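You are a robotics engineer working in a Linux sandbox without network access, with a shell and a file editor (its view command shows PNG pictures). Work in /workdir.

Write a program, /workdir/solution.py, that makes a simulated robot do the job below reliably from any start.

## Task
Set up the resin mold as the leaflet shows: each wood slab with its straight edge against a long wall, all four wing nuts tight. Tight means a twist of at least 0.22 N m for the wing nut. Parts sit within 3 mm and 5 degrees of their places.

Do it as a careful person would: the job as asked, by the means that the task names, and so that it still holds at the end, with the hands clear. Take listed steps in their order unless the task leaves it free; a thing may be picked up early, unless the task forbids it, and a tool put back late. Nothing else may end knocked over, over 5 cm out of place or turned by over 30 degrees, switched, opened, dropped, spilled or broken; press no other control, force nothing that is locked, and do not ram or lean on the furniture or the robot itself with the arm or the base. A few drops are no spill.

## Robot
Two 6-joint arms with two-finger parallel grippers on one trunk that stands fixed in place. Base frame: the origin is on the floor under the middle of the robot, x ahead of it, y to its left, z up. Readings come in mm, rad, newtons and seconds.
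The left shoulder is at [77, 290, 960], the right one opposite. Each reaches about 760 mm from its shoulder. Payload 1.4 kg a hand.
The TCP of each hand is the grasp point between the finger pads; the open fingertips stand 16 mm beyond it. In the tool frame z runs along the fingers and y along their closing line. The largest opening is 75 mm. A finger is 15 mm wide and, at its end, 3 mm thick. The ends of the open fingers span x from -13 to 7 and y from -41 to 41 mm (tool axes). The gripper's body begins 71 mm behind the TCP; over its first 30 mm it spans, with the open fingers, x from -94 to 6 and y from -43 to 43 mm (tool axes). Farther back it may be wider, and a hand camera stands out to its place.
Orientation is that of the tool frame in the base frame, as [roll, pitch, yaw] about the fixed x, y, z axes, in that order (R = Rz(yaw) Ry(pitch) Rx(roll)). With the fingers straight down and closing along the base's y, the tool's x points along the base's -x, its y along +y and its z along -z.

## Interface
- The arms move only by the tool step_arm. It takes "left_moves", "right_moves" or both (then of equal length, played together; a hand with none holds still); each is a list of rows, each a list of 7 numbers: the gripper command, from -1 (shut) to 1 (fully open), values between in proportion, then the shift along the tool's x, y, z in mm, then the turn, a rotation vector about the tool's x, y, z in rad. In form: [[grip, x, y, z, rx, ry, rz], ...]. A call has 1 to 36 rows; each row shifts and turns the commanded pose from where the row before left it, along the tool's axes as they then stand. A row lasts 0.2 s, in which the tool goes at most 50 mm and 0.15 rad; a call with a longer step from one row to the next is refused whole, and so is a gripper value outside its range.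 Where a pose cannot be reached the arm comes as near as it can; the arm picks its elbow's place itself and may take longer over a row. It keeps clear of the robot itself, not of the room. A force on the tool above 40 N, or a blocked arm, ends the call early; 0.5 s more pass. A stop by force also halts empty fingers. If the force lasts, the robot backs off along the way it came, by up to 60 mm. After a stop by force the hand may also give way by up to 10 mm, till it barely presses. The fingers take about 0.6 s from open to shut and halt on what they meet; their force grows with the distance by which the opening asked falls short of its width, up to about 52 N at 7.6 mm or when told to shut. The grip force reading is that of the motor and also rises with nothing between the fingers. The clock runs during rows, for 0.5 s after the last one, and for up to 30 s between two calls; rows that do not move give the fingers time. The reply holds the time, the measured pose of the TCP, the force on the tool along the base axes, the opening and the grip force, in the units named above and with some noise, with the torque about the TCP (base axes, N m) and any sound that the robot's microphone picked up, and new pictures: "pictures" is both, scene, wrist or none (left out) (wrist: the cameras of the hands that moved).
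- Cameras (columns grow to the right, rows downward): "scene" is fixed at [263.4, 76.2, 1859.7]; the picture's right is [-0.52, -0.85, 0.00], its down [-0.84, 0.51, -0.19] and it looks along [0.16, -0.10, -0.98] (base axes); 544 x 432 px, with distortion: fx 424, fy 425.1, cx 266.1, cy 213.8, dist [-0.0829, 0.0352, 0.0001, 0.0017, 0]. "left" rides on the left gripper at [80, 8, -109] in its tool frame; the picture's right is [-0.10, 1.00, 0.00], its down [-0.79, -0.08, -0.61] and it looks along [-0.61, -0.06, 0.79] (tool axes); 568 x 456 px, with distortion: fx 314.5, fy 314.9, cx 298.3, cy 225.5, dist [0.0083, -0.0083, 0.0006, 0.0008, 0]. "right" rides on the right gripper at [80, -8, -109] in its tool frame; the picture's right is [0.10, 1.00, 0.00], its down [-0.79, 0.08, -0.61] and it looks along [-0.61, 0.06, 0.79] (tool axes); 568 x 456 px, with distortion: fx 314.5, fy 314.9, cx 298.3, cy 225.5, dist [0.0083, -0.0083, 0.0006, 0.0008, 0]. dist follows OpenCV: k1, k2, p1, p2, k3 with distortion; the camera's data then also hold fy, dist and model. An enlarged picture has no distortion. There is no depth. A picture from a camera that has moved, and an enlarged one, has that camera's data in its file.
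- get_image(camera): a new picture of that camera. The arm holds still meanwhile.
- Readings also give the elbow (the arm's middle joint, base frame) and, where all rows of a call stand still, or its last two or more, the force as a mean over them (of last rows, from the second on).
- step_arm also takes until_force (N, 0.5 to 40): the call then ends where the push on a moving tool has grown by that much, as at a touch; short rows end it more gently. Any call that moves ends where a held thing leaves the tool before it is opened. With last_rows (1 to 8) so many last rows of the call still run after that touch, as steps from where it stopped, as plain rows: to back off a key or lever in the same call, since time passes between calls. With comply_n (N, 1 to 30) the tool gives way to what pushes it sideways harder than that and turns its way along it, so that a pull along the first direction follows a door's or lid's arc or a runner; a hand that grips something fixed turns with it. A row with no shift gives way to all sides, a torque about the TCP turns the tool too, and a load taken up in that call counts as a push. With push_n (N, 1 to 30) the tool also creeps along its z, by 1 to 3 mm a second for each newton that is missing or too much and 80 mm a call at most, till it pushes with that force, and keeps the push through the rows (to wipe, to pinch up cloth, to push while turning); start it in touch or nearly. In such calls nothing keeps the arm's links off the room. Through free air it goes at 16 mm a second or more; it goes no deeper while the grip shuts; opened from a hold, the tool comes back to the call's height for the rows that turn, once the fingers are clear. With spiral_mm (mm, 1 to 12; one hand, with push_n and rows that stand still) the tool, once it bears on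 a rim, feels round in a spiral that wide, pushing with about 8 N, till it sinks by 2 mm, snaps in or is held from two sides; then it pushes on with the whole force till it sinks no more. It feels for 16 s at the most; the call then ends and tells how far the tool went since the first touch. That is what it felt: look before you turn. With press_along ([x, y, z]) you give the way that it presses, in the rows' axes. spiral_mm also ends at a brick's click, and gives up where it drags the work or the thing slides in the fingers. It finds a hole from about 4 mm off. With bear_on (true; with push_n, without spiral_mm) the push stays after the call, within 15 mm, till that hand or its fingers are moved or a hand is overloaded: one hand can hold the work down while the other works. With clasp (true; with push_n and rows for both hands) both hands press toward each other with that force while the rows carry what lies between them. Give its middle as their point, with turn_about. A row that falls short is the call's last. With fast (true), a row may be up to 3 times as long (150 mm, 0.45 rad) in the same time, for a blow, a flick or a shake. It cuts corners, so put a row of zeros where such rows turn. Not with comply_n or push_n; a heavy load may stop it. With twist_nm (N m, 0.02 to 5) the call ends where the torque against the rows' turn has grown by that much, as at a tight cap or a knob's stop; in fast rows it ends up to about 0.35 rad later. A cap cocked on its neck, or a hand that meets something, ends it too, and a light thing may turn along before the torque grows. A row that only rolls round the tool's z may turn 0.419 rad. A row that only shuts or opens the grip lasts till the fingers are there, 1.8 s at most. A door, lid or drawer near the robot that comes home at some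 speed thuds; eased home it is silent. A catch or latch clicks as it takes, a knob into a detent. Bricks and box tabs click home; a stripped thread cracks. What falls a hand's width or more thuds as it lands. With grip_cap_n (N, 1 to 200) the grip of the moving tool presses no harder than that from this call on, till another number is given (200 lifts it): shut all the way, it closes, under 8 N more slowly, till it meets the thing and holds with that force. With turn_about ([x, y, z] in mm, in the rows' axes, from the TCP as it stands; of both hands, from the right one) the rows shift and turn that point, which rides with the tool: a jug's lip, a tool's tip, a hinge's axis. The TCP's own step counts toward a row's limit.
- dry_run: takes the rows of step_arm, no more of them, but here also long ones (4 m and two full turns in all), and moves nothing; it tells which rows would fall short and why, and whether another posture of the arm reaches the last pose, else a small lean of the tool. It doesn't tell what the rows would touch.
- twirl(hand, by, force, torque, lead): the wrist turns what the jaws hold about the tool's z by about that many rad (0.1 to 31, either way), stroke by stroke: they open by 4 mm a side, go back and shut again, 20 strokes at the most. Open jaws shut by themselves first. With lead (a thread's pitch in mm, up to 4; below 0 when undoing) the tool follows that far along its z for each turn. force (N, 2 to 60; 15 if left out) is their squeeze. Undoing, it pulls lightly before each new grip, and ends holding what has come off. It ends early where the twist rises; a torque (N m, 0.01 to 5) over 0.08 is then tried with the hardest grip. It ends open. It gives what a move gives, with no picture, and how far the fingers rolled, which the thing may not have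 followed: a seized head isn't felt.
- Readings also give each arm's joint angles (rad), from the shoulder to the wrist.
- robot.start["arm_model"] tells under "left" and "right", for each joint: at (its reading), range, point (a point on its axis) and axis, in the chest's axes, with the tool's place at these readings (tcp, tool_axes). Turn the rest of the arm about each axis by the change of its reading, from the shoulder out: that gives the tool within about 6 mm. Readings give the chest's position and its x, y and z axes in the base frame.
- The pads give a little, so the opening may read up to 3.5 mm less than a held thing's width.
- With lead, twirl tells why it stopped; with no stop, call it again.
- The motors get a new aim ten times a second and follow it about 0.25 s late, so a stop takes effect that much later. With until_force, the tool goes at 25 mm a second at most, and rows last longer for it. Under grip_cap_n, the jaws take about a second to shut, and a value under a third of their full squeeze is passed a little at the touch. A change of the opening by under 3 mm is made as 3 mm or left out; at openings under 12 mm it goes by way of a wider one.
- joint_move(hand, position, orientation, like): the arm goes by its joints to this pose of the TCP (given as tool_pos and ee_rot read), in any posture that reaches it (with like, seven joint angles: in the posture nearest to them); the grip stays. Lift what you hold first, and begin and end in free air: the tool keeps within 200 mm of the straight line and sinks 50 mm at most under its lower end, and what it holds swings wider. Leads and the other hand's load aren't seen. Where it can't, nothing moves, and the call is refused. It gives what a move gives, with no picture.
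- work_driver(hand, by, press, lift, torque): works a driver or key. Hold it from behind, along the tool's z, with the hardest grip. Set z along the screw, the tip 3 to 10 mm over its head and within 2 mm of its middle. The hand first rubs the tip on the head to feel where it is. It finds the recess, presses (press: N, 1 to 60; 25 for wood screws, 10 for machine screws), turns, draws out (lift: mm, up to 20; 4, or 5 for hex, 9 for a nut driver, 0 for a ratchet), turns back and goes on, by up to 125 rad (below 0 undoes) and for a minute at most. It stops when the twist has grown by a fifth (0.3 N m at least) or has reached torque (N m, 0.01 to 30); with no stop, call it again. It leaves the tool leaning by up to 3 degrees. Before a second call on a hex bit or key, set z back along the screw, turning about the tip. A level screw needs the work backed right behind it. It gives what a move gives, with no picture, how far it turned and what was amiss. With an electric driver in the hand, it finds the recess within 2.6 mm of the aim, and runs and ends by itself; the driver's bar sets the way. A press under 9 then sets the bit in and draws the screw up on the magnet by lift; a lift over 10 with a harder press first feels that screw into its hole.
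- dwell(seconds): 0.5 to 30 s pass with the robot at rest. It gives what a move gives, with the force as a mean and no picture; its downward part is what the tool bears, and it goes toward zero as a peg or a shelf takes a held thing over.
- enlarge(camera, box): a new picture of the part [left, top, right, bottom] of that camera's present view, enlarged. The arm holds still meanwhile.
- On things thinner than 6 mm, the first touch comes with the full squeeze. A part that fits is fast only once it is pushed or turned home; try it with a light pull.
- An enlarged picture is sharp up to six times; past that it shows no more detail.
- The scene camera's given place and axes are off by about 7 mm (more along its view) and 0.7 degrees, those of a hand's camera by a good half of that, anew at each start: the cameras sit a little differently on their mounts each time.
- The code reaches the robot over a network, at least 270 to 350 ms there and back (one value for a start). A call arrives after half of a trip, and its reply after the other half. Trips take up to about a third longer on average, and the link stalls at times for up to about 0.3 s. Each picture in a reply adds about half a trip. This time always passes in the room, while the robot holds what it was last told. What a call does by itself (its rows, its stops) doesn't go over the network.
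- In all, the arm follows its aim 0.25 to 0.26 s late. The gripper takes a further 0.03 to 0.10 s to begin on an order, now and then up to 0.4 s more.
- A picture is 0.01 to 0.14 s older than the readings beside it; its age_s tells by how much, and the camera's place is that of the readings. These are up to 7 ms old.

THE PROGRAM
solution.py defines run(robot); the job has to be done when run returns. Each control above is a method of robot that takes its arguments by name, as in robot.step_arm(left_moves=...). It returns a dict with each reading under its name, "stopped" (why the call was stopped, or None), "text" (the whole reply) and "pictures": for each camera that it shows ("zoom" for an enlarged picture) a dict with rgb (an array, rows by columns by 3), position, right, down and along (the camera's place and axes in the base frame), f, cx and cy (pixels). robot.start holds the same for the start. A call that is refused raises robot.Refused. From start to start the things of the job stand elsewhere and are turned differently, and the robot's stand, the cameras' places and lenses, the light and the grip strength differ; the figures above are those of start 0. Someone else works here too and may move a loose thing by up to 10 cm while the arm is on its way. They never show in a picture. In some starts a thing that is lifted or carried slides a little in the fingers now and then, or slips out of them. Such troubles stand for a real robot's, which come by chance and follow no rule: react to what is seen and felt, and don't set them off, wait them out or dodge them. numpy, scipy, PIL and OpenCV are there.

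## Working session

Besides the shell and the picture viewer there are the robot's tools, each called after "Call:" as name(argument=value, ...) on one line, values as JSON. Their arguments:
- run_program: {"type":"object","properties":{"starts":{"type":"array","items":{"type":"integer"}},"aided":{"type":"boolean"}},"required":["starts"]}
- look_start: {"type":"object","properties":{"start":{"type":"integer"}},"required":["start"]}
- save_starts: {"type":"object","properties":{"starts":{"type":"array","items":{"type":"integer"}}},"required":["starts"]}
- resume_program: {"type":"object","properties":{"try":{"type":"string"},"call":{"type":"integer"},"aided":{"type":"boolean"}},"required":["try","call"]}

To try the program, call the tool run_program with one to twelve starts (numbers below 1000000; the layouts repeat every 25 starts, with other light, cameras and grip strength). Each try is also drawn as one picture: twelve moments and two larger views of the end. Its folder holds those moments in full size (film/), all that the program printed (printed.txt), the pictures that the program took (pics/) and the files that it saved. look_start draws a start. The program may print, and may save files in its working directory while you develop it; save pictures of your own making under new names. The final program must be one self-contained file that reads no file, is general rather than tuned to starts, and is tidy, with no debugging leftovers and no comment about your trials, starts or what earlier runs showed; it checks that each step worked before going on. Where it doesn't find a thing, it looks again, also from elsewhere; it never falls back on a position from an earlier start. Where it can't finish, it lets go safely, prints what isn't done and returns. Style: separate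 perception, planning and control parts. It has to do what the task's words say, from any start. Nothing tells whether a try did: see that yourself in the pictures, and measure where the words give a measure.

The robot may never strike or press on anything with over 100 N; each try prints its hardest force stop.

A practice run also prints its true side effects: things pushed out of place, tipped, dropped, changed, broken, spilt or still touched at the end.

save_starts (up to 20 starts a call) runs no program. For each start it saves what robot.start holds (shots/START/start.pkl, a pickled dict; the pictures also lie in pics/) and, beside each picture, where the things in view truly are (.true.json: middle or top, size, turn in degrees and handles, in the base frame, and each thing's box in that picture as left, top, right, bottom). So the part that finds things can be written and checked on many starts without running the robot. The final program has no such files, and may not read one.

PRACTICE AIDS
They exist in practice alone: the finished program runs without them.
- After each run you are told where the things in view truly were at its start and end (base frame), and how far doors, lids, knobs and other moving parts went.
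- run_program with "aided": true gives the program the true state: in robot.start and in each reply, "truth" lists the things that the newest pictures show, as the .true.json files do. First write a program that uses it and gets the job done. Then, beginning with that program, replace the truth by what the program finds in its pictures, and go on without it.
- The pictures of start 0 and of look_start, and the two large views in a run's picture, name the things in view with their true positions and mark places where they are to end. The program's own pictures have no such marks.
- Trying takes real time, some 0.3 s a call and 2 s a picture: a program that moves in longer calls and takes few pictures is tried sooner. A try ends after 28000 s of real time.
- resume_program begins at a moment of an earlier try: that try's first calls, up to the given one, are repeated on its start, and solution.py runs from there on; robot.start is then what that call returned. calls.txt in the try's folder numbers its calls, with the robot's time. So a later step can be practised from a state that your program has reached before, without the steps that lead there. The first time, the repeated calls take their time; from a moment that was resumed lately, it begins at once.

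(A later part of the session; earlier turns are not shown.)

```bash
cd /workdir; cat src/d_vision.py
```

```text
# ======================================================================================
# Perception: pictures, and fitting the models to their edges
# ======================================================================================
def picture_pose(picture):
    axes = np.array([picture["right"], picture["down"], picture["along"]], float).T
    return pose(Rotation.from_matrix(axes).as_matrix(), picture["position"])


class View:
    """One picture with its lens's data."""

    def __init__(self, picture):
        self.rgb = np.ascontiguousarray(picture["rgb"], np.float32)
        self.size = np.array(self.rgb.shape[1::-1])
        self.focal = np.array([picture["f"], picture.get("fy", picture["f"])], float)
        self.centre = np.array([picture["cx"], picture["cy"]], float) - 0.5
        self.dist = np.asarray(picture.get("dist", np.zeros(5)), float)

    def project(self, points):
        """Pixels of points that are given in the camera's axes."""
        xy = np.clip(points[..., :2] / np.maximum(points[..., 2:], 1.0), -1.6, 1.6)
        x, y = xy[..., 0], xy[..., 1]
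        k1, k2, p1, p2, k3 = self.dist
        r2 = x * x + y * y
        radial = 1 + r2 * (k1 + r2 * (k2 + r2 * k3))
        bent = np.stack([x * radial + 2 * p1 * x * y + p2 * (r2 + 2 * x * x),
                         y * radial + p1 * (r2 + 2 * y * y) + 2 * p2 * x * y], axis=-1)
        return bent * self.focal + self.centre

    def shows(self, pixels, border=3):
        return ((pixels > border) & (pixels < self.size - 1 - border)).all(axis=-1)

    def sample(self, pixels):
        grid = pixels.reshape(len(pixels), -1, 2).astype(np.float32)
        out = cv2.remap(self.rgb, grid[..., 0], grid[..., 1], cv2.INTER_CUBIC, borderMode=cv2.BORDER_REPLICATE)
        return out.reshape(pixels.shape[:-1] + (3,)).clip(0, 255)


def tint(rgb):
    """Redness, blueness and brightness on logarithmic scales."""
    log = np.log(rgb + 12.0)
    return np.stack([log[..., 0] - log[..., 1], log[..., 2] - log[..., 1], log[..., 1]], axis=-1)


def hidden(eye, points, blockers):
    """Which points lie behind one of the blockers: (pose, solids, margin)."""
    out = np.zeros(len(points), bool)
    for frame, solids, margin in blockers:
        back = inv(frame)
        local_eye, local = apply(back, eye), apply(back, points)
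        for solid in solids:
            out |= solid.hides(local_eye, local, margin)
    return out


def face_tint(view, lens, body, blockers):
    """The usual tint of what shows of a body's top face, or None."""
    frame, shape = body.pose, body.shape
    if shape.face is None:
        return np.zeros(3)
    world = apply(frame, shape.face)
    pixels = view.project(apply(inv(lens), world))
    shown = view.shows(pixels)
    shown[shown] = ~hidden(lens[:3, 3], world[shown], blockers + [(frame, shape.extras, 0.7)])
    return np.median(tint(view.sample(pixels[shown])), axis=0) if shown.sum() >= 3 else None


def find_edges(view, lens, body, blockers, reach):
    """Looks across each visible edge of a body, up to reach pixels to either side.

    Returns the edge points, their normals in the picture, for each the positions along
    the normal and the merits of the best few edges found there, and the points' weights.
    """
    frame = body.pose
    to_camera = inv(lens) @ frame
    points, tangents, normals, kinds = body.shape.edges(inv(to_camera)[:3, 3])
    local = apply(to_camera, points)
    pixels = view.project(local)
    keep = view.shows(pixels) & (local[:, 2] > 30)
    if keep.sum() >= 6:
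        keep[keep] = ~hidden(lens[:3, 3], apply(frame, points[keep]), blockers)
    face = face_tint(view, lens, body, blockers) if keep.sum() >= 6 else None
    if face is None:
        return None
    points, tangents, normals, kinds, pixels = (a[keep] for a in (points, tangents, normals, kinds, pixels))
    along = view.project(apply(to_camera, points + 0.5 * tangents)) - pixels
    outward = view.project(apply(to_camera, points + 0.5 * normals)) - pixels
    weight = np.minimum(norm(along, axis=1), 1.5)
    along /= np.maximum(norm(along, axis=1, keepdims=True), 1e-9)
    across = along[:, ::-1] * [1, -1]
    across *= np.where((across * outward).sum(axis=1) < 0, -1, 1)[:, None]

    offsets = np.arange(-reach - 4, reach + 4.1, 0.5)
    line = pixels[:, None] + offsets[:, None] * across[:, None]
    profile = sum(view.sample(line + k * along[:, None]) for k in (-1, 0, 1)) / 3
    strength = 2 * norm(ndimage.gaussian_filter1d(profile, 1.5, axis=1, order=1), axis=2)
    tints = tint(ndimage.uniform_filter1d(profile, 3, axis=1))
    inside, outside = np.roll(tints, 5, axis=1), np.roll(tints, -5, axis=1)
    scale = np.where(kinds[:, None, None] == HUE_EDGE, [0.25, 0.25, 1.2],
                     [0.09, 0.09, 0.55 if body.shape.colour == "metal" else 0.3])
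    like_inside, like_outside = (1 / (1 + (((t - face) / scale) ** 2).sum(axis=2)) for t in (inside, outside))
    darker_inside = np.clip((outside - inside)[..., 2] / 0.3, 0, 1)
    bounding = like_inside * (1.15 - like_outside)
    fitting = np.choose(kinds[:, None], [bounding, bounding, darker_inside, 0.4])
    merit = fitting * strength ** 2 / (strength ** 2 + 49)
    before, after = np.roll(strength, 1, axis=1), np.roll(strength, -1, axis=1)
    merit *= (strength > before) & (strength >= after) & (strength > 3) & (np.abs(offsets) <= reach)
    exact = offsets + 0.25 * (before - after) / np.minimum(before - 2 * strength + after, -1e-6)
    best = np.argsort(-merit, axis=1)[:, :3]
    found = np.take_along_axis(exact, best, axis=1) + (pixels * across).sum(axis=1, keepdims=True)
    return points, across, found, np.take_along_axis(merit, best, axis=1), weight


def fit(belief, views, camera, bodies, screens=list, reaches=(10, 5, 2.5), start=None):
    """Updates the belief till the bodies' edges and those in the views agree.

    All views are from the camera as it stands. screens() lists what else hides things.
    start is a change of the belief's state to begin from.
    """
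    size = len(belief.covariance)
    moved = np.zeros(size) if start is None else start.copy()
    belief.step(moved)
    coarsest = min(view.focal[0] for view in views)
    for reach in reaches:
        matches, lens = [], camera.pose
        blockers = [(body.pose, body.shape.solids, 1.0) for body in bodies]
        for (index, body), view in itertools.product(enumerate(bodies), views):
            others = [] if body.shape.face is None else screens() + blockers[:index] + blockers[index + 1:]
            zoom = view.focal[0] / coarsest
            edges = find_edges(view, lens, body, others, np.ceil(reach * zoom))
            if edges is not None:
                matches.append((body, view, zoom, edges))
        for width in np.geomspace(0.6, 0.2, 4) * reach:
            information, gradient = np.zeros((size, size)), np.zeros(size)
            tally = {body: np.zeros(2) for body in bodies}
            lens, camera_twists = camera.pose, belief.twists(camera)
            for body, view, zoom, (points, across, found, merit, weight) in matches:
                world = apply(body.pose, points)
                local = apply(inv(lens), world)
                errors = (view.project(local) * across).sum(axis=1, keepdims=True) - found
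                trust = merit / (1 + (errors / (width * zoom)) ** 2) ** 2
                pick = trust.argmax(axis=1)[:, None]
                error, trust, merit = (np.take_along_axis(a, pick, axis=1)[:, 0] for a in (errors, trust, merit))
                agrees = (np.abs(error) < body.shape.slack + 0.5 * zoom) & (merit > 0.04)
                tally[body] += [weight.sum(), weight @ agrees]
                pull = across * view.focal / local[:, 2:]
                pull = np.c_[pull, -(pull * local[:, :2]).sum(axis=1) / local[:, 2]] @ lens[:3, :3].T
                slopes = np.c_[pull, np.cross(world, pull)]
                weights = weight * trust / (zoom * (0.9 + 0.3 * width) ** 2)
                twists = belief.twists(body) - camera_twists
                information += twists.T @ (slopes.T @ (slopes * weights[:, None])) @ twists
                gradient += twists.T @ (slopes.T @ (weights * error))
            system = np.eye(size) + belief.covariance @ information
            change = np.linalg.solve(system, belief.covariance @ (information @ moved - gradient)) - moved
            belief.step(change)
            moved += change
    covariance = np.linalg.solve(system, belief.covariance)
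    belief.covariance = (covariance + covariance.T) / 2
    for body, (seen, agreeing) in tally.items():
        body.seen, body.support = seen, agreeing / max(seen, 1)
    return matches


# ======================================================================================
# Perception: colours, and searching for things by them
# ======================================================================================
# Tints relative to the table's: usual value and tolerance.
COLOURS = {"table": ((0, 0, -0.1), (0.06, 0.06, 0.6)),
           "blue": ((-0.54, 0.37, -0.2), (0.2, 0.13, 0.3)),
           "white": ((-0.16, -0.05, 0.35), (0.08, 0.07, 0.25)),
           "metal": ((-0.15, -0.04, 0.1), (0.06, 0.06, 0.55)),
           "paper": ((-0.15, -0.08, 0.0), (0.07, 0.08, 0.4)),
           "maple": ((0.0, -0.36, 0.17), (0.1, 0.12, 0.35)),
           "walnut": ((0.1, -0.2, -0.6), (0.08, 0.08, 0.35))}
DARK = 4.2  # the brightness under which a hue tells little


class Camera(Node):
    """A camera's pose, and the redness and blueness that its colour cast gives the pink table top."""

    def __init__(self, parent, local, picture):
        super().__init__(parent, local)
        view, spots = View(picture), [(x, y, TABLE_HEIGHT) for x in range(320, 700, 6) for y in range(-400, 560, 6)]
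        pixels = view.project(apply(inv(picture_pose(picture)), np.array(spots)))
        tints = tint(view.sample(pixels[view.shows(pixels)]))
        hues = tints[tints[:, 2] > DARK, :2]
        self.hue = np.median(hues[hues.sum(axis=1) > np.percentile(hues.sum(axis=1), 70)], axis=0)
        self.hue = self.table_tint(view)[:2]

    def table_tint(self, view):
        """The tint of the table top in one of this camera's views."""
        tints = tint(cv2.blur(view.rgb, (5, 5))[::4, ::4]).reshape(-1, 3)
        near = tints[(norm(tints[:, :2] - self.hue, axis=1) < 0.06) & (tints[:, 2] > DARK)]
        if len(near) < 100:
            return np.r_[self.hue, np.percentile(tints[:, 2], 65)]
        return np.r_[np.median(near[:, :2], axis=0), np.percentile(near[:, 2], 65)]


def likeness(tints, colour, table):
    """How well each tint is the colour's, from 0 to 1."""
    usual, tolerance = COLOURS[colour]
    off = (((tints - table - usual) / tolerance) ** 2).sum(axis=-1)
    return (1 / (1 + (off / 2) ** 2)).astype(np.float32)


def clear_pixels(view, lens, blockers):
    """1 where none of the blockers covers the picture, else 0."""
    mask = np.ones(view.rgb.shape[:2], np.float32)
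    for frame, solids, _ in blockers:
        for solid in solids:
            corners = apply(inv(lens) @ frame, solid.corners)
            corners[:, 2] = np.maximum(corners[:, 2], 10)
            pixels = corners[:, :2] / corners[:, 2:] * view.focal + view.centre
            cv2.fillConvexPoly(mask, cv2.convexHull(pixels.round().astype(np.int32)), 0)
    return cv2.erode(mask, np.ones((5, 5), np.uint8))


def sweep(belief, view, camera, bodies, table, blockers=()):
    """The change of the belief that moves the bodies, as one, to where their colours agree best."""
    lens, pivot = camera.pose, bodies[0].pose[:3, 3]
    clear, tints = clear_pixels(view, lens, blockers), tint(cv2.GaussianBlur(view.rgb, (0, 0), 0.8))
    maps = {body.shape.colour: (likeness(tints, body.shape.colour, table) - 0.4) * clear for body in bodies}
    probes = []
    for body in bodies:
        shape = body.shape
        every = max(1, len(shape.rim) // 70)
        rim, outward = shape.rim[::every], shape.outward[::every]
        depth = min(6.0, shape.width / 4)
        points = np.vstack([rim - depth * outward, rim + depth * outward])
        probes.append((shape.colour, apply(body.pose, points) - pivot, np.repeat([every, -0.7 * every], len(rim))))
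    relative = belief.relative(bodies[0], camera)
    covariance = relative @ belief.covariance @ relative.T + np.diag(spread(0.05, 0.01) ** 2)
    root, random = np.linalg.cholesky(covariance), np.random.default_rng(0)
    samples = 1.3 * random.normal(size=(2000, 6))
    for blur in (6, 4, 3, 2, 1.5, 1):
        twists = samples @ root.T
        turns, scores = Rotation.from_rotvec(twists[:, 3:]).as_matrix(), np.zeros(len(twists))
        for colour, points, weights in probes:
            moved = points @ turns.transpose(0, 2, 1) + pivot + twists[:, None, :3]
            pixels = view.project(apply(inv(lens), moved)).astype(np.float32)
            soft = cv2.GaussianBlur(maps[colour], (0, 0), blur)
            scores += cv2.remap(soft, pixels[..., 0], pixels[..., 1], cv2.INTER_LINEAR) @ weights
        scores -= 0.004 * np.abs(scores).max() * (samples ** 2).sum(axis=1)
        best = samples[np.argsort(-scores)[:25]]
        mix = random.integers(len(best), size=(3, 800))
        samples = np.vstack([best, best[mix[0] // 2] + 0.5 * (best[mix[1]] - best[mix[2]])])
    return belief.covariance @ relative.T @ np.linalg.solve(covariance, root @ best[0])


class TopView:
    """What some views from one place show of a level plane, seen from straight above."""

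    def __init__(self, views, lens, blockers, z, bounds, step):
        self.step, self.origin = step, np.asarray(bounds[0], float)
        xs, ys = (np.arange(low, high, step) for low, high in zip(*bounds))
        local = apply(inv(lens), np.dstack([*np.meshgrid(xs, ys), np.full((len(ys), len(xs)), z)])).astype(np.float32)
        rgb, self.known = np.zeros(local.shape, np.float32), np.zeros(local.shape[:2], bool)
        for view in sorted(views, key=lambda view: view.focal[0]):
            pixels = view.project(local).astype(np.float32)
            clear = cv2.remap(clear_pixels(view, lens, blockers), pixels, None, cv2.INTER_NEAREST) > 0
            shown = clear & view.shows(pixels, 0) & (local[..., 2] > 30)
            rgb[shown] = cv2.remap(cv2.GaussianBlur(view.rgb, (0, 0), 0.7), pixels, None, cv2.INTER_LINEAR)[shown]
            self.known |= shown
        self.tints, self.allowed = tint(rgb), 1

    def likeness(self, colour, table):
        return likeness(self.tints, colour, table) * self.known

    def cells(self, points):
        return ((np.asarray(points)[..., :2] - self.origin) / self.step).round().astype(np.int32)

    def keep_within(self, outline):
        """Lets only places be proposed that are well inside the outline."""
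        mask = cv2.fillConvexPoly(np.zeros(self.known.shape, np.uint8), self.cells(outline), 1)
        self.allowed = cv2.erode(mask, np.ones((round(16 / self.step),) * 2, np.uint8))

    def places(self, scores, yaws, least, size, count):
        """The places (x, y, yaw) with the best scores, none within a rectangle of this size round another."""
        scores, out = scores * self.allowed, []
        while len(out) < count and scores.max() > least:
            row, column = np.unravel_index(scores.argmax(), scores.shape)
            out.append((*(self.origin + self.step * np.array([column, row])), yaws[row, column]))
            taken = apply(flat(*out[-1][:2], 0, out[-1][2]), at_height(rectangle(*size), 0))
            cv2.fillConvexPoly(scores, self.cells(taken), -1)
        return out


def table_outline(top, table):
    """The corners of the table's top, from its colour."""
    mask = cv2.morphologyEx((top.likeness("table", table) > 0.5).astype(np.uint8), cv2.MORPH_OPEN, np.ones((5, 5)))
    count, labels, stats, _ = cv2.connectedComponentsWithStats(mask)
    large = 1 + np.flatnonzero(stats[1:, cv2.CC_STAT_AREA] > 0.1 * stats[1:, cv2.CC_STAT_AREA].max())
    cells = cv2.findNonZero(np.isin(labels, large).astype(np.uint8))
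    return top.origin + top.step * cv2.convexHull(cells)[:, 0]


def propose_long(top, shape, table, count, perched):
    """Places (x, y, yaw) where a face of the shape's colour and size stands out; unless perched, from the table."""
    colour, around = top.likeness(shape.colour, table), top.likeness("table", table)
    if shape.kind is NUT:
        colour *= 1 - top.likeness("white", table)
    reach = int(np.hypot(shape.length, shape.width) / 2 / top.step) + 8
    best, best_yaw = np.zeros_like(colour), np.zeros_like(colour)
    for yaw in rad(np.arange(0, 180, 15 if shape.kind is NUT else 3)):
        masks = []
        for grown in (-3, 3, 17):
            corners = rectangle(shape.length + grown, np.ptp(shape.outline[:, 1]) + grown) @ rot_z(yaw)[:2, :2].T
            masks.append(cv2.fillConvexPoly(np.zeros((2 * reach + 1,) * 2, np.float32),
                                            (16 * (corners / top.step + reach)).astype(np.int32), 1, shift=4))
        face, ring = masks[0] / masks[0].sum(), (masks[2] - masks[1]) / (masks[2] - masks[1]).sum()
        score = cv2.filter2D(colour, -1, face - 0.8 * ring, borderType=cv2.BORDER_CONSTANT)
        if not perched:
            score *= 0.3 + 0.7 * cv2.filter2D(around, -1, ring)
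        best_yaw[score > best] = yaw
        best = np.maximum(best, score)
    return top.places(best, best_yaw, 0.05 if shape.kind is NUT else 0.1, (1.5 * shape.length, 2 * shape.width), count)


def propose_nuts(top, shape, table, count, perched):
    """Places (x, y, 0) where a dark spot lies in a light, grey ring."""
    radius = top.step * np.hypot(*np.mgrid[-30:31, -30:31])

    def mean(image, inner, outer):
        kernel = ((radius >= inner) & (radius <= outer)).astype(np.float32)
        return cv2.filter2D(image.astype(np.float32), -1, kernel / kernel.sum())

    light = top.tints[..., 2]
    contrast = np.clip(mean(light, 5, 8) - mean(light, 0, 2.5), 0, 1)
    grey = mean(top.likeness(shape.colour, table), 5, 8)
    score = contrast * grey * (mean(top.known, 0, 9) > 0.9)
    if not perched:
        score *= mean(top.likeness("table", table), 14, 28)
    return top.places(score, 0 * score, 0.02, (26, 26), count)


def match_silhouette(view, lens, table, solids, frames):
    """Which of the frames, shifted on the table, makes the solids best fill a patch that is not table; and how well."""
    middle = frames[0][:3, 3]
    centre, *steps = view.project(apply(inv(lens), middle + np.eye(3, k=-1)))
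    if not view.shows(centre):
        return frames[0], 0.0
    steps = np.transpose(steps - centre)
    half = int(32 * norm(steps, 2))
    patch = 1 - likeness(tint(cv2.getRectSubPix(view.rgb, (2 * half + 1,) * 2, tuple(centre))), "table", table)
    options = []
    for frame in frames:
        mask = np.zeros_like(patch)
        for solid in solids:
            pixels = view.project(apply(inv(lens) @ frame, solid.corners)) - centre + half
            cv2.fillConvexPoly(mask, cv2.convexHull((16 * pixels).astype(np.int32)), 1, shift=4)
        rim = cv2.dilate(mask, np.ones((max(1, half // 12) * 2 + 1,) * 2)) - mask
        scores = cv2.filter2D(patch, -1, mask / mask.sum() - rim / rim.sum())[half // 2:-half // 2, half // 2:-half // 2]
        shift = np.linalg.solve(steps, np.add(cv2.minMaxLoc(scores)[3], half // 2 - half))
        options.append((-scores.max(), (shifted(frame, [*shift, 0]), float(scores.max()))))
    return cheapest(options)


def match_edges(view, lens, body, reach, grain=0.4):
    """The turn about its axis and the shift across the line of sight, by up to reach mm, that best lay
    a nut's edges on those of the view."""
    middle, slack = apply(inv(lens), body.pose[:3, 3]), round(reach / grain)
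    centre, zoom, half = view.project(middle), middle[2] / view.focal[0] / grain, slack + round(30 / grain)
    patch = cv2.warpAffine(cv2.GaussianBlur(view.rgb, (0, 0), 0.6 / zoom), np.c_[zoom * np.eye(2), half - zoom * centre],
                           (2 * half,) * 2, flags=cv2.INTER_CUBIC, borderMode=cv2.BORDER_REPLICATE)
    slopes, maps = np.stack(np.gradient(patch, axis=(1, 0)), axis=-1), []
    for way in circle(0, 0, 1, 16)[:8]:
        across, along = (norm(slopes @ axis, axis=2) ** 2 for axis in (way, way[::-1] * [1, -1]))
        maps.append(cv2.GaussianBlur(across / (across + 6 * along + 16), (0, 0), 0.8))
    windows, options = np.lib.stride_tricks.sliding_window_view(maps, (2 * slack + 1,) * 2, axis=(1, 2)), []
    for turn in np.arange(0, body.shape.period, rad(4)):
        to_camera = inv(lens) @ body.pose @ flat(0, 0, 0, turn)
        points, tangents, _, _ = body.shape.edges(inv(to_camera)[:3, 3])
        pixels = view.project(apply(to_camera, points))
        steps = view.project(apply(to_camera, points + tangents)) - pixels
        ways = (np.arctan2(steps[:, 0], -steps[:, 1]) * 8 / np.pi).round().astype(int) % 8
        columns, rows = ((pixels - centre) * zoom + half - slack).round().astype(int).clip(0, 2 * (half - slack) - 1).T
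        scores = np.tensordot(norm(steps, axis=1), windows[ways, rows, columns] - 0.2, 1)
        shift = np.subtract(cv2.minMaxLoc(scores)[3], slack) * grain
        options.append((-scores.max(), (turn, lens[:3, :2] @ shift)))
    return cheapest(options)


def edge_score(view, lens, body, blockers, slack=1.0):
    """How much edge lies within slack pixels of where the body's edges should be, and how much could."""
    edges = find_edges(view, lens, body, blockers, np.ceil(slack + 0.5))
    if edges is None:
        return np.zeros(2)
    points, across, found, merit, weight = edges
    errors = (view.project(apply(inv(lens) @ body.pose, points)) * across).sum(axis=1, keepdims=True) - found
    return np.array([weight @ (merit / (1 + (errors / slack) ** 4)).max(axis=1), weight.sum()])
```

```bash
cd /workdir; cat src/e_world.py
```

```text
# ======================================================================================
# Perception: the map of the table and the parts
# ======================================================================================
TABLE_HEIGHT, TABLE_SPREAD = 740.0, 25.0  # a work table's usual height, till the cameras tell
WORK_AREA = np.array([[150.0, -750.0], [900.0, 850.0]])


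def on_plane(shift, turn_deg):
    """The spread of a thing that lies on a level face."""
    return spread([shift, shift, 0.05], [0.03, 0.03, turn_deg])


class Sight:
    """Pictures from one place of a camera, with what hides things in them."""

    def __init__(self, camera, views, screens):
        self.camera, self.views, self.screens = camera, views, screens
        self.table = camera.table_tint(views[0])


class Relief:
    """How high things stand on the table, as a grid. Zones are outlines to keep free."""
    STEP = 2.0

    def __init__(self, world, but=(), zones=()):
        self.level, self.grown = world.level, {}
        layers = [(outline, self.level + 5) for outline in zones]
        solids = [(frame, solid) for frame, steps, _ in world.furniture() for solid in steps]
        for body in world.resting():
            if body not in but:
                solids += [(body.pose, solid) for solid in body.shape.extras]
                corners = apply(body.pose, at_height(body.shape.footprint, body.shape.height))
                layers.append((corners, corners[:, 2].max()))
        for frame, solid in solids:
            corners = apply(frame, solid.corners)
            layers.append((cv2.convexHull(corners[:, :2].astype(np.float32))[:, 0], corners[:, 2].max()))
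        self.heights = np.full(self.cells(WORK_AREA[1])[::-1], self.level, np.float32)
        self.last = self.cells(WORK_AREA[1]) - 1
        for outline, top in sorted(layers, key=lambda layer: layer[1]):
            cv2.fillPoly(self.heights, [self.cells(outline)], float(top))

    def cells(self, points):
        return ((points[..., :2] - WORK_AREA[0]) / self.STEP).round().astype(np.int32)

    def clearance(self, points, margin):
        """How high the points are over everything within the margin to their sides."""
        if margin not in self.grown:
            size = 2 * round(margin / self.STEP) + 1
            self.grown[margin] = cv2.dilate(self.heights, cv2.getStructuringElement(cv2.MORPH_ELLIPSE, (size, size)))
        columns, rows = np.clip(self.cells(points), 0, self.last).T
        return (points[:, 2] - self.grown[margin][rows, columns]).min()

    def resting(self, shape, x, y, yaw):
        """The pose against the table in which a part at this place comes to rest on what lies under it."""
        xs, slopes = np.linspace(-0.48, 0.48, 41) * shape.length, np.linspace(-0.3, 0.3, 61) * (shape.kind is not NUT)
        cells = np.clip(self.cells(apply(flat(x, y, 0, yaw), np.outer(xs, [1, 0, 0]))), 0, self.last)
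        profile = ndimage.grey_opening(self.heights[cells[:, 1], cells[:, 0]], 3) - self.level
        heights = (profile - np.outer(slopes, xs)).max(axis=1)
        best = np.argmin(heights + np.abs(slopes))
        return flat(x, y, heights[best], yaw) @ pose(rot_y(-np.arctan(slopes[best])))


class World:
    """Where the table and the parts are believed to be."""

    def __init__(self):
        self.belief = Belief()
        self.table = self.belief.add(Node(None, flat(0, 0, TABLE_HEIGHT)), spread([0, 0, TABLE_SPREAD], 0))
        self.bodies = [self.belief.add(Body(shape, None, np.eye(4)), np.zeros(6))
                       for shape, count in KIT.items() for _ in range(count)]
        self.base = self.bodies[0]
        self.outline, self.leaflet = None, None

    @property
    def level(self):
        return self.table.pose[2, 3]

    def known(self, shape=None):
        return [body for body in self.bodies if body.parent is not None and shape in (None, body.shape.kind)]

    def lost(self, shape=None):
        return [body for body in self.bodies if body.parent is None and shape in (None, body.shape)]

    def loose(self, shape=None):
        return [body for body in self.known(shape) if body.parent is self.table and body is not self.base]

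    def mounted(self, shape=None):
        return [body for body in self.known(shape) if body.parent is self.base]

    def resting(self):
        return [body for body in self.known() if not isinstance(body.parent, Hand)]

    def attach(self, body, parent, local, sigma):
        body.parent, body.state = parent, local
        self.belief.forget(body, sigma)

    def perch(self, body, place, shift, turn_deg):
        """Puts a body at a place against the table; if that is off its top, height and tilt are unsure."""
        loft = spread([0, 0, 4], [8, 8, 0]) * (abs(place[2, 3]) > 3)
        self.attach(body, self.table, place, on_plane(shift, turn_deg) + loft)

    def lay(self, body, frame, shift=3.0, turn_deg=2.0):
        self.attach(body, self.table, flat(frame[0, 3], frame[1, 3], 0, yaw_of(frame)), on_plane(shift, turn_deg))

    def lose(self, body, fallen=False):
        self.attach(body, None, np.eye(4), np.zeros(6))
        body.shape, body.fallen = body.shape.kind, body.fallen or fallen

    def blockers(self, sight, but):
        return sight.screens() + [(body.pose, body.shape.solids, 1.0) for body in self.known() if body is not but]

    def in_sight(self, sight):
        lens, view, out = inv(sight.camera.pose), sight.views[0], []
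        for body in self.known():
            local = apply(lens @ body.pose, body.shape.rim[::8])
            if (view.shows(view.project(local)) & (local[:, 2] > 30)).any():
                out.append(body)
        return out

    def refine(self, sight, reaches=(8, 4, 2.5), start=None, extra=()):
        """Fits everything in sight to the pictures."""
        for body in self.bodies:
            body.seen, body.support = 0.0, 0.0
        return fit(self.belief, sight.views, sight.camera, self.in_sight(sight) + list(extra), sight.screens,
                   reaches, start)

    def group(self, body):
        """The body and what is mounted on it."""
        return [body] + [other for other in self.known() if other.parent is body]

    def agreement(self, bodies=None):
        """How much edge of the bodies the last fit saw, and the share of it that agreed."""
        bodies = bodies or self.bodies
        seen = sum(body.seen for body in bodies)
        return seen, sum(body.seen * body.support for body in bodies) / max(seen, 1)

    def confirms(self, body, least=0.6):
        return self.agreement(self.group(body))[1] > least

    def update(self, sight, doubts=None, wide=False):
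        """Fits all in sight. Where that goes badly it searches by colour: first for a shift of the
        whole view, then for each doubted body within its spread."""
        before, outcomes, doubts = self.belief.save(), [], doubts or {}
        large = [body for body in self.in_sight(sight) if body.shape.kind is not NUT]
        still = [body for body in large if body.parent is not sight.camera.parent]
        searches = [(None, []), (None, still)][::-1 if wide else 1]
        searches += [(body, [other for other in self.group(body) if other in large]) for body in doubts]
        for doubted, group in searches:
            if outcomes and not group:
                continue
            self.belief.restore(before)
            if doubted is not None:
                self.belief.loosen(doubted, doubts[doubted])
            start = None
            if group:
                start = sweep(self.belief, sight.views[0], sight.camera, group, sight.table, sight.screens())
            self.refine(sight, start=start)
            seen, share = self.agreement()
            tallies = [(body.seen, body.support) for body in self.bodies]
            outcomes.append((seen * (share - 0.5) - 5 * len(outcomes), self.belief.save(), tallies))
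            if share > 0.75 and all(self.confirms(body, 0.86 if isinstance(body.parent, Hand) else 0.7) for body in doubts):
                break
        _, best, tallies = max(outcomes, key=lambda outcome: outcome[0])
        self.belief.restore(best)
        for body, tally in zip(self.bodies, tallies):
            body.seen, body.support = tally

    def drop_missing(self):
        """Gives up the loose parts that should have shown well in the last fit, and did not."""
        missing = [body for body in self.loose() if body.seen > 0.12 * len(body.shape.rim) + 25 and body.support < 0.3]
        for body in missing:
            self.lose(body)
        return missing

    def sharpest(self, sight, body):
        """The most enlarged of the views that show the body's middle."""
        local = apply(inv(sight.camera.pose), body.pose[:3, 3] + UP * body.shape.height)
        return max(sight.views, key=lambda view: view.focal[0] * view.shows(view.project(local), 10))

    def align_wings(self, sight, nut):
        """Turns a nut about its axis to where its wings show best."""
        local, lens, blockers, view = nut.state, sight.camera.pose, self.blockers(sight, nut), self.sharpest(sight, nut)
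        turns, scores = rad(np.arange(0, 180, 6)), []
        for turn in turns:
            nut.state = local @ flat(0, 0, 0, turn)
            scores.append(edge_score(view, lens, nut, blockers, 1.5) @ [1, -0.1])
        nut.state = local @ flat(0, 0, 0, turns[np.argmax(scores)])

    def try_place(self, sight, body, shape, place):
        """Fits a lost body, in this shape, from a proposed place; returns how well it agrees, and where."""
        before, nut, body.shape = self.belief.save(), shape.kind is NUT, shape
        self.perch(body, place, 8, 15 if nut else 4)
        blockers, lens, fill = self.blockers(sight, body), sight.camera.pose, 1.0
        views = [self.sharpest(sight, body)] if nut else sight.views[1:] or sight.views
        if shape in LYING[NUT]:
            frames = [body.pose @ flat(0, 0, 0, turn) for turn in rad(np.arange(0, 360, 12))]
            frame, fill = match_silhouette(views[0], lens, sight.table, shape.extras, frames)
            self.perch(body, inv(self.table.pose) @ frame, 1, 5)
        else:
            fit(self.belief, views, sight.camera, [body], lambda: blockers, (8, 4))
            self.belief.loosen(body, on_plane(2, 10) if nut else on_plane(4, 2))
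        if shape is NUT:
            self.align_wings(sight, body)
        fit(self.belief, views, sight.camera, [body], lambda: blockers, (4, 2.5) if nut else (6, 4, 2.5))
        log('      try', shape.name, shape is shape.kind, deg6(difference(place, np.eye(4))), deg6(difference(body.state, np.eye(4))), '%.0f %.2f %.2f' % (body.seen, body.support, fill))
        quality = body.support * min(1, body.seen / min(0.35 * len(shape.rim) + 4, 120), 0.4 + fill)
        unlikely = abs(place[2, 3]) > 3 if nut else shape is not shape.kind
        too_small = nut and norm((body.pose - lens)[:3, 3]) > 1.7 * views[0].focal[0]
        quality, place = quality - 0.11 * unlikely - too_small, body.state
        self.belief.restore(before)
        self.lose(body)
        return quality, shape, place

    def propose(self, sight, shape, perched):
        """Places against the table where a lost part may lie in this shape: on the table itself, or on other parts."""
        eye, level = sight.camera.pose[:3, 3], self.level + max(shape.height, 10)
        covers = [(body.pose, body.shape.solids, 0) for body in self.known()
                  if not perched or body.shape.colour == shape.colour]
        top = TopView(sight.views, sight.camera.pose, sight.screens() + self.furniture() + covers, level,
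                      WORK_AREA, 1.0 if shape is NUT else 2.0)
        top.keep_within(self.outline)
        count = len(self.lost(shape.kind)) + 2 + 2 * (shape.kind is NUT) + 2 * perched
        spots = (propose_nuts if shape is NUT else propose_long)(top, shape, sight.table, count, perched)
        if not perched:
            return [flat(x, y, 0, yaw) for x, y, yaw in spots]
        relief, places = Relief(self), []
        for x, y, yaw in spots:
            rests = {height: relief.resting(shape, *([x, y] + (eye[:2] - [x, y]) * height / (eye[2] - level)), yaw)
                     for height in range(0, 56, 5)}
            places.append(cheapest((abs(place[2, 3] - height), place) for height, place in rests.items()))
        return [place for place in places if place[2, 3] > 3]

    def find_again(self, sight, body):
        """Searches the pictures for a loose part that does not show where it was believed to be."""
        hints = []
        if body.shape.kind is NUT:
            turn, shift = match_edges(self.sharpest(sight, body), sight.camera.pose, body, 14)
            frame = inv(self.table.pose) @ shifted(body.pose, shift) @ flat(0, 0, 0, turn)
            ray = (inv(self.table.pose) @ sight.camera.pose - frame)[:3, 3]
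            hints = [shifted(frame, ray * ((body.state - frame)[2, 3] + error) / ray[2]) for error in (-3.5, 0, 3.5)]
        self.lose(body)
        self.discover(sight, [body.shape], hints, 0.62)
        self.refine(sight, (4, 2.5))

    def discover(self, sight, kinds=KIT, hints=(), least=0.72):
        """Searches the pictures for the parts that are lost, also at the hinted places."""
        for kind in kinds:
            lost = sorted(self.lost(kind), key=lambda body: body.fallen)
            if not lost:
                continue
            trials, fallen = [], lost[-1].fallen
            for shape in [kind] + LYING.get(kind, []) * fallen:
                places = [*hints, *self.propose(sight, shape, False), *(self.propose(sight, shape, True) if fallen else [])]
                turns = [0] if kind is NUT else np.arange(0, shape.period - 0.1, np.pi)
                trials += [self.try_place(sight, lost[0], shape, place @ flat(0, 0, 0, turn)) for place in places for turn in turns]
            for quality, shape, place in sorted(trials, key=lambda trial: -trial[0]):
                if lost and quality > least:
                    lost[-1].shape = shape
                    self.perch(lost[-1], place, 6, 3)
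                    log('   found', shape.name, shape is kind, '%.2f' % quality, deg6(difference(place, np.eye(4))), self.overlaps(lost[-1]))
                    if self.overlaps(lost[-1]):
                        self.lose(lost[-1])
                    else:
                        lost.pop()
            if kind is BASE and self.known(BASE):
                self.refine(sight)
                if self.base.pose[0, 1] < 0:
                    self.base.state = self.base.state @ flat(0, 0, 0, np.pi)
                if self.leaflet is None:
                    self.find_leaflet(sight)

    def find_leaflet(self, sight):
        """The leaflet leans on its stand behind the base's first place: finds the outline of its grey sheet."""
        view, lens, half = sight.views[0], inv(sight.camera.pose), LEAFLET_WIDTH / 2
        grey = likeness(tint(cv2.blur(view.rgb, (2, 2))), "paper", sight.table)
        rim, ways = along_line([(half, 0), (half, LEAFLET_HEIGHT), (-half, LEAFLET_HEIGHT), (-half, 0), (half, 0)], 20)
        inward = ways[:, ::-1] * [-1, 1]
        bands = np.array([rim + 6 * inward, rim - 6 * inward]) @ [[0, 1, 0], [LEAFLET_SLOPE, 0, 1]]

        def contrast(frame):
            pixels = view.project(apply(lens @ frame, bands)).astype(np.float32)
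            inner, outer = cv2.remap(grey, pixels, None, cv2.INTER_LINEAR)
            return (inner - 0.7 * outer).mean()

        x, y = self.base.pose[:2, 3]
        self.leaflet = max((flat(x + dx, y + dy, self.level, rad(yaw)) for dx in range(112, 190, 6)
                            for dy in range(-140, 141, 6) for yaw in range(-6, 7, 2)), key=contrast)

    def find_outline(self, sight):
        self.outline = table_outline(TopView(sight.views, sight.camera.pose, [], self.level, WORK_AREA, 2.0), sight.table)

    def on_table(self, points):
        """How far inside the table's edges each point is."""
        outline = self.outline.astype(np.float32)
        return np.array([cv2.pointPolygonTest(outline, (float(x), float(y)), True) for x, y, *_ in points])

    def furniture(self):
        """The leaflet on its stand, as blockers."""
        if self.leaflet is None:
            return []
        ys = (-LEAFLET_WIDTH / 2 - 8, LEAFLET_WIDTH / 2 + 8)
        steps = [Solid(box((0.85 * LEAFLET_SLOPE * z - 5, LEAFLET_DEPTH), ys, (0, z + 30)))
                 for z in np.arange(0, LEAFLET_HEIGHT, 30)]
        return [(self.leaflet, steps, 0.0)]

    def overlaps(self, body):
        inner = apply(body.pose, body.shape.face * [1, 1, 0] + [0, 0, 1.5])
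        return any((other.shape.solids[0].distance(apply(inv(other.pose), inner)) < -1).mean() > 0.1
                   for other in self.known() if other is not body)
```

```bash
cd /workdir; cat src/f_planning.py
```

```text
# ======================================================================================
# Planning
# ======================================================================================
MOST_STRETCH, MOST_PITCH = 513.0, 1.5
OVERHANG = 13.0  # how far the base may stand out over the table's edge, with its feet still on the table


def hanging(hand, point, lean=0.0, roll=0.0):
    """The tool pointing down at a point; at no roll its camera is toward the arm's foot, and it leans that way."""
    azimuth = np.arctan2(*(np.asarray(point) - hand.foot[:3, 3])[1::-1])
    return pose(rot_z(azimuth) @ rot_y(-lean) @ rot_z(roll) @ DOWN, point)


def strain(hand, tool):
    """How near the arm's limits the pose is: 0 is easy, infinite is beyond them."""
    true_joints, stretch = hand.true_joints(tool)
    joints = hand.readings(true_joints)
    room = min(*(joints - JOINT_LIMITS[0]), *(JOINT_LIMITS[1] - joints), MOST_PITCH - true_joints[3])
    if stretch > MOST_STRETCH or room < 0.05:
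        return np.inf
    return max(0, (stretch - 470) / 30) ** 2 + max(0, (0.2 - room) / 0.12) ** 2


def drawn_in(hand, tool, radius=np.inf):
    """The pose, moved toward the arm's foot till it is within the radius and within reach."""
    way = (tool[:3, 3] - hand.foot[:3, 3]) * [1, 1, 0]
    for distance in np.arange(min(radius, norm(way)), 180, -4):
        nearer = shifted(tool, way * (distance / norm(way) - 1))
        if strain(hand, nearer) < np.inf:
            return nearer
    return None


def parking_pose(hand, eye):
    """A folded pose, out to the arm's own side, that hides least of the work area from the eye."""
    spots = np.array([(x, y, TABLE_HEIGHT) for x in range(300, 700, 40) for y in range(-500, 700, 40)], float)
    rays = (spots - eye) / norm(spots - eye, axis=1, keepdims=True)
    options = []
    for azimuth, height in itertools.product(rad(np.arange(15, 101, 17)), (930, 1010)):
        way = np.sign(hand.foot[1, 3]) * azimuth
        tool = hanging(hand, (*(hand.foot[:2, 3] + 200 * np.array([np.cos(way), np.sin(way)])), height))
        joints = apply(hand.foot, arm_chain(hand.joints_for(tool))[0])
        links = along_line([*joints[1:5], tool[:3, 3]], 30)[0] - eye
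        hidden_share = (norm(np.cross(links[:, None], rays), axis=2).min(axis=0) < 60).mean()
        options.append((hidden_share + 0.01 * abs(azimuth - 1) + strain(hand, tool), tool))
    return cheapest(options)


def lookouts(hand):
    """Poses from which the hand's camera sees, by turns, all of the table that the arm can reach."""
    for (radius, lean), azimuth in itertools.product(((390, 5), (240, -10)), rad([-40, -5, 30, 65])):
        way = np.sign(hand.foot[1, 3]) * azimuth
        point = (*(hand.foot[:2, 3] + radius * np.array([np.cos(way), np.sin(way)])), TABLE_HEIGHT + 190)
        yield hanging(hand, point, rad(lean))


def hover(hand, relief, points, tool, least):
    """The lowest pose over the given one in which the points, in the tool's axes, are well clear."""
    for height in np.arange(least, 200, 10):
        above = drawn_in(hand, raised(tool, height))
        if above is not None and relief.clearance(apply(above, points), 12) > 10:
            return above
    return None


def route(hand, relief, points, goal):
    """Joint readings that lead from where the hand is to the goal, with the points clear of everything."""
    first, last = hand.joints, hand.joints_for(goal)
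    ends = [hand.pose, goal]
    tight = [min(10, relief.clearance(apply(end, points), 12)) for end in ends]
    ways = [[]]
    for height, radius in itertools.product((80, 100, 120, 145, 180), (np.inf, 420, 320)):
        vias = [drawn_in(hand, raised(end, max(0, relief.level + height - end[2, 3])), radius) for end in ends]
        if all(via is not None for via in vias):
            vias = [hand.joints_for(via) for via in vias]
            ways += [vias[:1], vias[1:], vias]

    def shortfall(way):
        worst = 0.0
        for a, b in zip([first, *way], [*way, last]):
            for joints in np.linspace(a, b, 2 + int(np.abs((b - a) * [30, 20, 20, 15, 15, 8]).max())):
                tool = hand.pose_at(joints)
                wanted = min(25, *(gap - 2 + 0.15 * norm(tool[:3, 3] - end[:3, 3]) for gap, end in zip(tight, ends)))
                worst = max(worst, wanted - relief.clearance(apply(tool, points), 12))
        return worst

    ways.sort(key=lambda way: np.abs(np.diff([first, *way, last], axis=0)).sum() + 0.1 * len(way))
    free = next((way for way in ways if shortfall(way) == 0), None)
    return [*(min(ways, key=shortfall) if free is None else free), last]


class Grasp:
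    """A way to hold a part by its long sides, with the tool leaning about its closing line.

    Only an exact grasp will do for mounting a part, or for standing a lying one up. Short is by how much
    the fingertips stop before a nut's middle, room by how much the fingers open wider than the part.
    """
    TIP_HEIGHTS = {LONG_WALL: 6.0, SHORT_WALL: 7.0, WALNUT: 3.5, MAPLE: 3.5, BAR: 6.0, NUT: 2.5}
    LYING_TIP_HEIGHTS = {LONG_WALL: 6.0, SHORT_WALL: 2.5, BAR: 8.0, NUT: 1.1}

    def __init__(self, shape, offset, turn, lean, short=0.0, room=16.0):
        (low, high), lying = shape.sides(offset), shape is not shape.kind
        self.shape, self.width = shape, high - low
        self.opening = 52.0 if shape is NUT else self.width + room
        rotation = rot_z(turn) @ rot_y(-lean) @ DOWN
        tips = box((-7, 6), [0], [FINGERTIP]) @ rotation.T
        pinch = rotation[:, 2] * (14 if shape is NUT else 8) + rot_z(turn)[:, 0] * short
        height = (self.LYING_TIP_HEIGHTS if lying else self.TIP_HEIGHTS)[shape.kind] + short / 2
        self.tool = pose(rotation, (offset - pinch[0], (low + high) / 2 - pinch[1], height - tips[:, 2].min()))
        slope = np.subtract(shape.sides(offset + 4), shape.sides(offset - 4))[1] / 8 if shape in SLAB_PLACES else 0
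        self.cost = (offset / 30) ** 2 + (lean / rad(25)) ** 2 + (slope / 0.25) ** 2 + short + 16 - room
        self.exact = abs(offset) <= 40 and abs(lean) < rad(36)
        if lying:
            self.exact &= abs(offset) >= 30 and offset * rotation[0, 2] < 0.1
        if shape.kind is NUT:
            askew, overlap = abs(wrap(turn, np.pi)), max(NutShape.WING[:, 0].max() * abs(np.cos(turn)), 6) - short
            self.cost += min(2.0, (askew / rad(20)) ** 2) + 5 * max(0, 2 - overlap)
            self.exact = askew < rad(1) and lean < rad(50) if lying else askew < rad(16) and lean == 0

    def strain(self, hand, frame):
        return strain(hand, frame @ self.tool)

    def fits(self, relief, frame, opening):
        return relief.clearance(apply(frame @ self.tool, hand_points(round(opening))), 2) > 1


@functools.cache
def grasps(shape):
    """The ways to hold a shape, the best first."""
    if shape.kind is NUT:
        leans = [*((lean, 0) for lean in (-22, 0, 15, 30, 40, 47, 53)), (55, 4), (56, 8), (57, 12), (58, 16)]
        ways = [(0 if shape is NUT else 4, turn, rad(lean), short)
                for turn in rad(np.arange(0, 360, 15)) for lean, short in leans]
    else:
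        offsets = [offset for offset in range(-60, 61, 10) if abs(offset) < shape.length / 3]
        ends = [side * (shape.length / 2 - inset) for side in (-1, 1) for inset in (12, 35)]
        ways = [*itertools.product(offsets, (0, np.pi), rad([-22, -11, 0, 10, 20, 28, 35, 43])),
                *itertools.product(ends, (0, np.pi), rad([0, 20, 35])),
                *itertools.product(offsets[::2], (0, np.pi), rad([0, 20, 35]), [0], [5])]
    return sorted((Grasp(shape, *way) for way in ways), key=lambda grasp: grasp.cost)


def holds(arms, relief, frame, candidates, opening=None):
    """The cost of each pair of an arm and a grasp that works on a part at this pose."""
    out = {}
    for grasp in candidates:
        costs = {(arm, grasp): grasp.cost / 2 + grasp.strain(arm.hand, frame) for arm in arms}
        if min(costs.values()) < np.inf and grasp.fits(relief, frame, opening(grasp) if opening else grasp.opening):
            out.update((hold, cost) for hold, cost in costs.items() if cost < np.inf)
    return out


def free_places(world, relief, shape):
    """Places on the table, near the robot, where a part has room all round; its ends may overhang."""
    out, near, margin = [], world.outline[:, 0].min(), 30 if shape.kind is NUT else 10
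    for x, y in itertools.product(np.arange(max(near + 28, 270), 580, 22), np.arange(-540, 700, 25)):
        for yaw in np.arange(0, shape.period - 0.1, np.pi / 8):
            place = flat(x, y, world.level, yaw)
            if (relief.clearance(apply(place, np.vstack([shape.sole, shape.sole * 0.4])), margin) > -1
                    and world.on_table(apply(place, rectangle(shape.length / 2, shape.width) @ np.eye(2, 3))).min() > 14):
                out.append(place)
    return out


def best_few(costs, count):
    """The cheapest holds of each arm and each way round, with their costs."""
    groups = {}
    for arm, grasp in sorted(costs, key=costs.get):
        groups.setdefault((arm, grasp.tool[1, 1] > 0), []).append((arm, grasp))
    return {hold: costs[hold] for hold in sorted((hold for group in groups.values() for hold in group[:count]), key=costs.get)}


class Transfer:
    """One carry of a part: by which arm, in which grasp and to which pose; final unless to a stop on the way."""

    def __init__(self, cost, body, hold, place, final):
        self.cost, self.body, (self.arm, self.grasp), self.place, self.final = cost, body, hold, place, final


def release_opening(grasp):
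    return grasp.opening if grasp.shape.kind is NUT else grasp.width + 6


def plan_stop(relief, body, places, firsts, seconds, best):
    """A carry in one of the first holds to a place from which one of the second goes on, if that beats the best."""
    def first_fit(costs, place):
        for (arm, grasp), cost in costs.items():
            cost += grasp.cost / 2 + grasp.strain(arm.hand, place)
            if cost < np.inf and grasp.fits(relief, place, grasp.opening):
                return cost, (arm, grasp)
        return np.inf, None

    for place in sorted(places, key=lambda place: norm(place[:2, 3] - body.pose[:2, 3])):
        toll = 2 + norm(place[:2, 3] - body.pose[:2, 3]) / 250
        if best and toll + min(firsts.values()) + min(seconds.values(), default=0) > best.cost:
            break
        onward = first_fit(seconds, place)[0] if seconds else 0
        cost, hold = first_fit(firsts, place) if onward < np.inf else (np.inf, None)
        if toll + cost + onward < (best.cost if best else np.inf):
            best = Transfer(toll + cost + onward, body, hold, place, False)
    return best


def plan_transfer(world, arms, body, goals, zones=(), last_arms=None):
    """The next carry that brings a part toward one of the goals, or just out of the zones; None if there is none."""
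    shape, others = body.shape, Relief(world, [body])
    starts = holds(arms, Relief(world), body.pose, grasps(shape))
    exact = [grasp for grasp in grasps(shape) if grasp.exact]
    ends, goal_of = {}, {}
    for goal in goals:
        for (arm, grasp), cost in holds(last_arms or arms, others, goal, exact, release_opening).items():
            cost += grasp.strain(arm.hand, raised(goal, 55)) / 2
            if cost < ends.get((arm, grasp), np.inf):
                ends[arm, grasp], goal_of[arm, grasp] = cost, goal
    plans = [Transfer(starts[hold] + ends[hold], body, hold, goal_of[hold], True) for hold in ends if hold in starts]
    best = min(plans, key=lambda plan: plan.cost, default=None)
    if not starts or (goals and not ends) or (best and best.cost < 4):
        return best
    places = free_places(world, Relief(world, [body], zones), shape)
    best = (plan_stop(others, body, places, best_few(starts, 8), best_few(ends, 8), best)
            or plan_stop(others, body, places, best_few(starts, 60), best_few(ends, 60), None))
    if best is None:
        # Two stops are needed: the first one only has to be well away from here.
        places = [place for place in places if norm(difference(place, body.pose) * [1, 1, 0, 0, 0, 100]) > 120]
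        best = plan_stop(others, body, places, best_few(starts, 60), {}, None)
        if best:
            best.cost += 20
    return best


def tipped_up(world, nut, zones):
    """Poses on the free table in which a lying nut is tipped up so far that it drops onto its underside."""
    tipped = pose(rot_y(-rad(68)))
    tipped = raised(tipped, -min(apply(tipped, solid.corners)[:, 2].min() for solid in nut.shape.extras))
    places = free_places(world, Relief(world, [nut], zones), nut.shape)[::7]
    return [place @ tipped for place in sorted(places, key=lambda place: norm((place - nut.pose)[:2, 3]))]


def meeting_poses(world, giver, shape):
    """Poses of a lying long part, in the air between the arms, in which its top is toward the other arm."""
    side = SIDE[giver.name]
    meeting = pose(rot_x(-side * np.pi / 4) @ rot_z(np.pi * (side > 0)), (380, 0, world.level + 130))
    return [meeting @ flat(0, 0, 0, turn) for turn in np.arange(0, 6, shape.period)]


def plan_handover(giver, taker):
    """The grasp in which the taker best takes the giver's lying part by its proper sides."""
    frame, options = giver.load.upright_pose, []
    for grasp in grasps(giver.load.shape.kind):
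        tool = frame @ grasp.tool
        points = apply(inv(giver.pose) @ tool, hand_points(round(grasp.opening)))
        if min(solid.distance(points).min() for solid in hand_solids(round(giver.opening + 10))) > 9:
            options.append((grasp.cost + strain(taker.hand, tool) + strain(taker.hand, slid(tool, z=-70)), grasp))
    return cheapest(options)


def plan_rake(world, arms, body):
    """For a long part out of reach: an arm, and the poses between which its open fingers pull the part nearer."""
    relief, others, options = Relief(world), Relief(world, [body]), []
    for arm, side, offset, lean in itertools.product(arms, (-1, 1), np.linspace(-0.4, 0.4, 9), rad([15, 25, 35, 42, 48])):
        rotation = rot_z(side * np.pi / 2) @ rot_y(-lean) @ DOWN
        tip = (offset * body.shape.length, side * (body.shape.width / 2 + 7 + body.shape.height * np.tan(lean)), 4)
        start = body.pose @ pose(rotation, tip - rotation @ [6, 0, FINGERTIP])
        way = -side * body.pose[:3, 1]
        outward = (start[:3, 3] - arm.hand.foot[:3, 3]) * [1, 1, 0]
        gain, cost = -way @ outward / norm(outward), strain(arm.hand, start) + 8 * offset ** 2 + lean
        if gain < 0.2 or cost == np.inf or relief.clearance(apply(start, hand_points(50)), 2) < 1:
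            continue
        for length in (130, 100, 70, 45):
            end, frame = shifted(start, way * length), shifted(body.pose, way * (length - 25))
            if (strain(arm.hand, end) < np.inf and others.clearance(apply(end, hand_points(50)), 2) > 1
                    and world.on_table([frame[:3, 3]])[0] > 50):
                crowded = others.clearance(apply(frame, body.shape.sole), 2) < -1
                options.append((cost - gain * length / 25 + 3 * crowded, (arm, start, end)))
    return cheapest(options)


def plan_nudge(world, arms, slab, x):
    """An arm, and the poses between which its shut fingers push a slab toward its wall at this x of the slab."""
    relief, options = Relief(world), []
    for arm, turn, lean, room in itertools.product(arms, (0, np.pi), rad([-22, -11, 0, 10, 20, 28, 35]), (12, 9)):
        rotation = rot_z(turn) @ rot_y(-lean) @ DOWN
        tips = box((-7, 6), [0], [FINGERTIP]) @ rotation.T
        edge = slab.shape.sides(x)[1]
        local = pose(rotation, (x - 10 * rotation[0, 2], edge + room, 4 - tips[:, 2].min()))
        start, end = slab.pose @ local, world.base.pose @ SLAB_PLACES[slab.shape] @ shifted(local, [0, 3 - room, 0])
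        cost = strain(arm.hand, start) + strain(arm.hand, end) + (lean / rad(25)) ** 2 - room / 10 + 0.5 * arm.parked
        if cost < np.inf and relief.clearance(apply(start, hand_points(0)), 2) > 1:
            options.append((cost, (arm, start, end)))
    return cheapest(options)


def plan_strokes(hand, stud):
    """The strain of half turns round a stud, and the tool's yaw against the stud's axes in their middle."""
    def worst(yaw):
        return max(strain(hand, stud @ flat(0, 0, z, yaw + turn) @ pose(DOWN))
                   for z in (18, 42) for turn in np.linspace(-np.pi / 2, np.pi / 2 + 0.2, 5))

    ahead = yaw_of(inv(stud) @ hanging(hand, stud[:3, 3]) @ pose(DOWN))
    return min((worst(ahead + rad(roll)) + abs(roll + 5) / 200, ahead + rad(roll)) for roll in (-15, -5, 5))


def surround(shape, frame, margin):
    """The corners of a rectangle on the table round a part at this pose."""
    corners = rectangle(shape.length + 2 * margin, shape.width + 2 * margin)
    return apply(frame, at_height(corners, 0))[:, :2].astype(np.float32)


def swept_zone(start, goal):
    """The outline of the table that the base covers on its way, with room for a finger round its goal."""
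    return cv2.convexHull(np.vstack([surround(BASE, start, 3), surround(BASE, goal, 18)]))[:, 0]


def in_zone(world, zone):
    """The loose parts that reach into an outline."""
    return [body for body in world.loose()
            if any(cv2.pointPolygonTest(zone, (float(x), float(y)), False) > 0 for x, y, _ in apply(body.pose, body.shape.sole))]


def supported(world, berth, slack=0.0):
    """Whether the base rests safely on the table at this place."""
    corners = BASE.outline + [0, OVERHANG + slack] * (BASE.outline < 0)
    return world.on_table(apply(berth, at_height(corners, 0))).min() > 0


def near_berth(world, y):
    """The place for the base at this y that is as near the arms as the table's edge allows, or None."""
    berths = (flat(x, y, world.level, -np.pi / 2) for x in np.arange(400, 520, 2.0))
    return next((berth for berth in berths if supported(world, berth)), None)


def screwing_strain(arms, berth):
    """The strain of turning round the hardest of the studs, with the base at this place."""
    return max(min(plan_strokes(arm.hand, berth @ place)[0] for arm in arms) for place in NUT_PLACES)


def screwing_berth(world, arms):
    """The nearest place for the base, along the table's edge, at which an arm can turn round every stud."""
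    options = [(1000, world.base.pose)]
    for berth in (near_berth(world, y) for y in np.arange(-320, 321, 20)):
        if berth is not None:
            crowd = len(in_zone(world, swept_zone(world.base.pose, berth)))
            options.append((3 * screwing_strain(arms, berth) + abs(berth - world.base.pose)[1, 3] / 150 + 5 * crowd, berth))
    return cheapest(options)


def plan_retreat(world, arms, body):
    """The nearest place for the base that leaves room for the fingers round a loose part."""
    base, start = world.base, world.base.state
    try:
        for step in sorted(itertools.product(range(-240, 241, 30), (-30, 0, 30)), key=norm)[1:]:
            base.state = slid(start, *step)
            berth, zone = base.pose, cv2.convexHull(np.vstack([surround(BASE, frame, 0) for frame in (start, base.state)]))
            if (supported(world, berth, 5) and not in_zone(world, zone)
                    and holds(arms, Relief(world), body.pose, grasps(body.shape))):
                return berth
        return None
    finally:
        base.state = start


def plan_tow(world, arms, goal):
    """The arm, the mounted part and the grasp on it by which the base is best slid to the goal."""
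    relief, options = Relief(world), []
    for handle in world.mounted(BAR) or world.mounted(LONG_WALL):
        for (arm, grasp), cost in holds(arms, relief, handle.pose, grasps(handle.shape)).items():
            lever = abs((handle.state @ grasp.tool)[0, 3]) / 100
            cost += grasp.cost + grasp.strain(arm.hand, goal @ handle.state) + lever
            options.append((cost, (arm, handle, grasp)))
    return cheapest(options)
```

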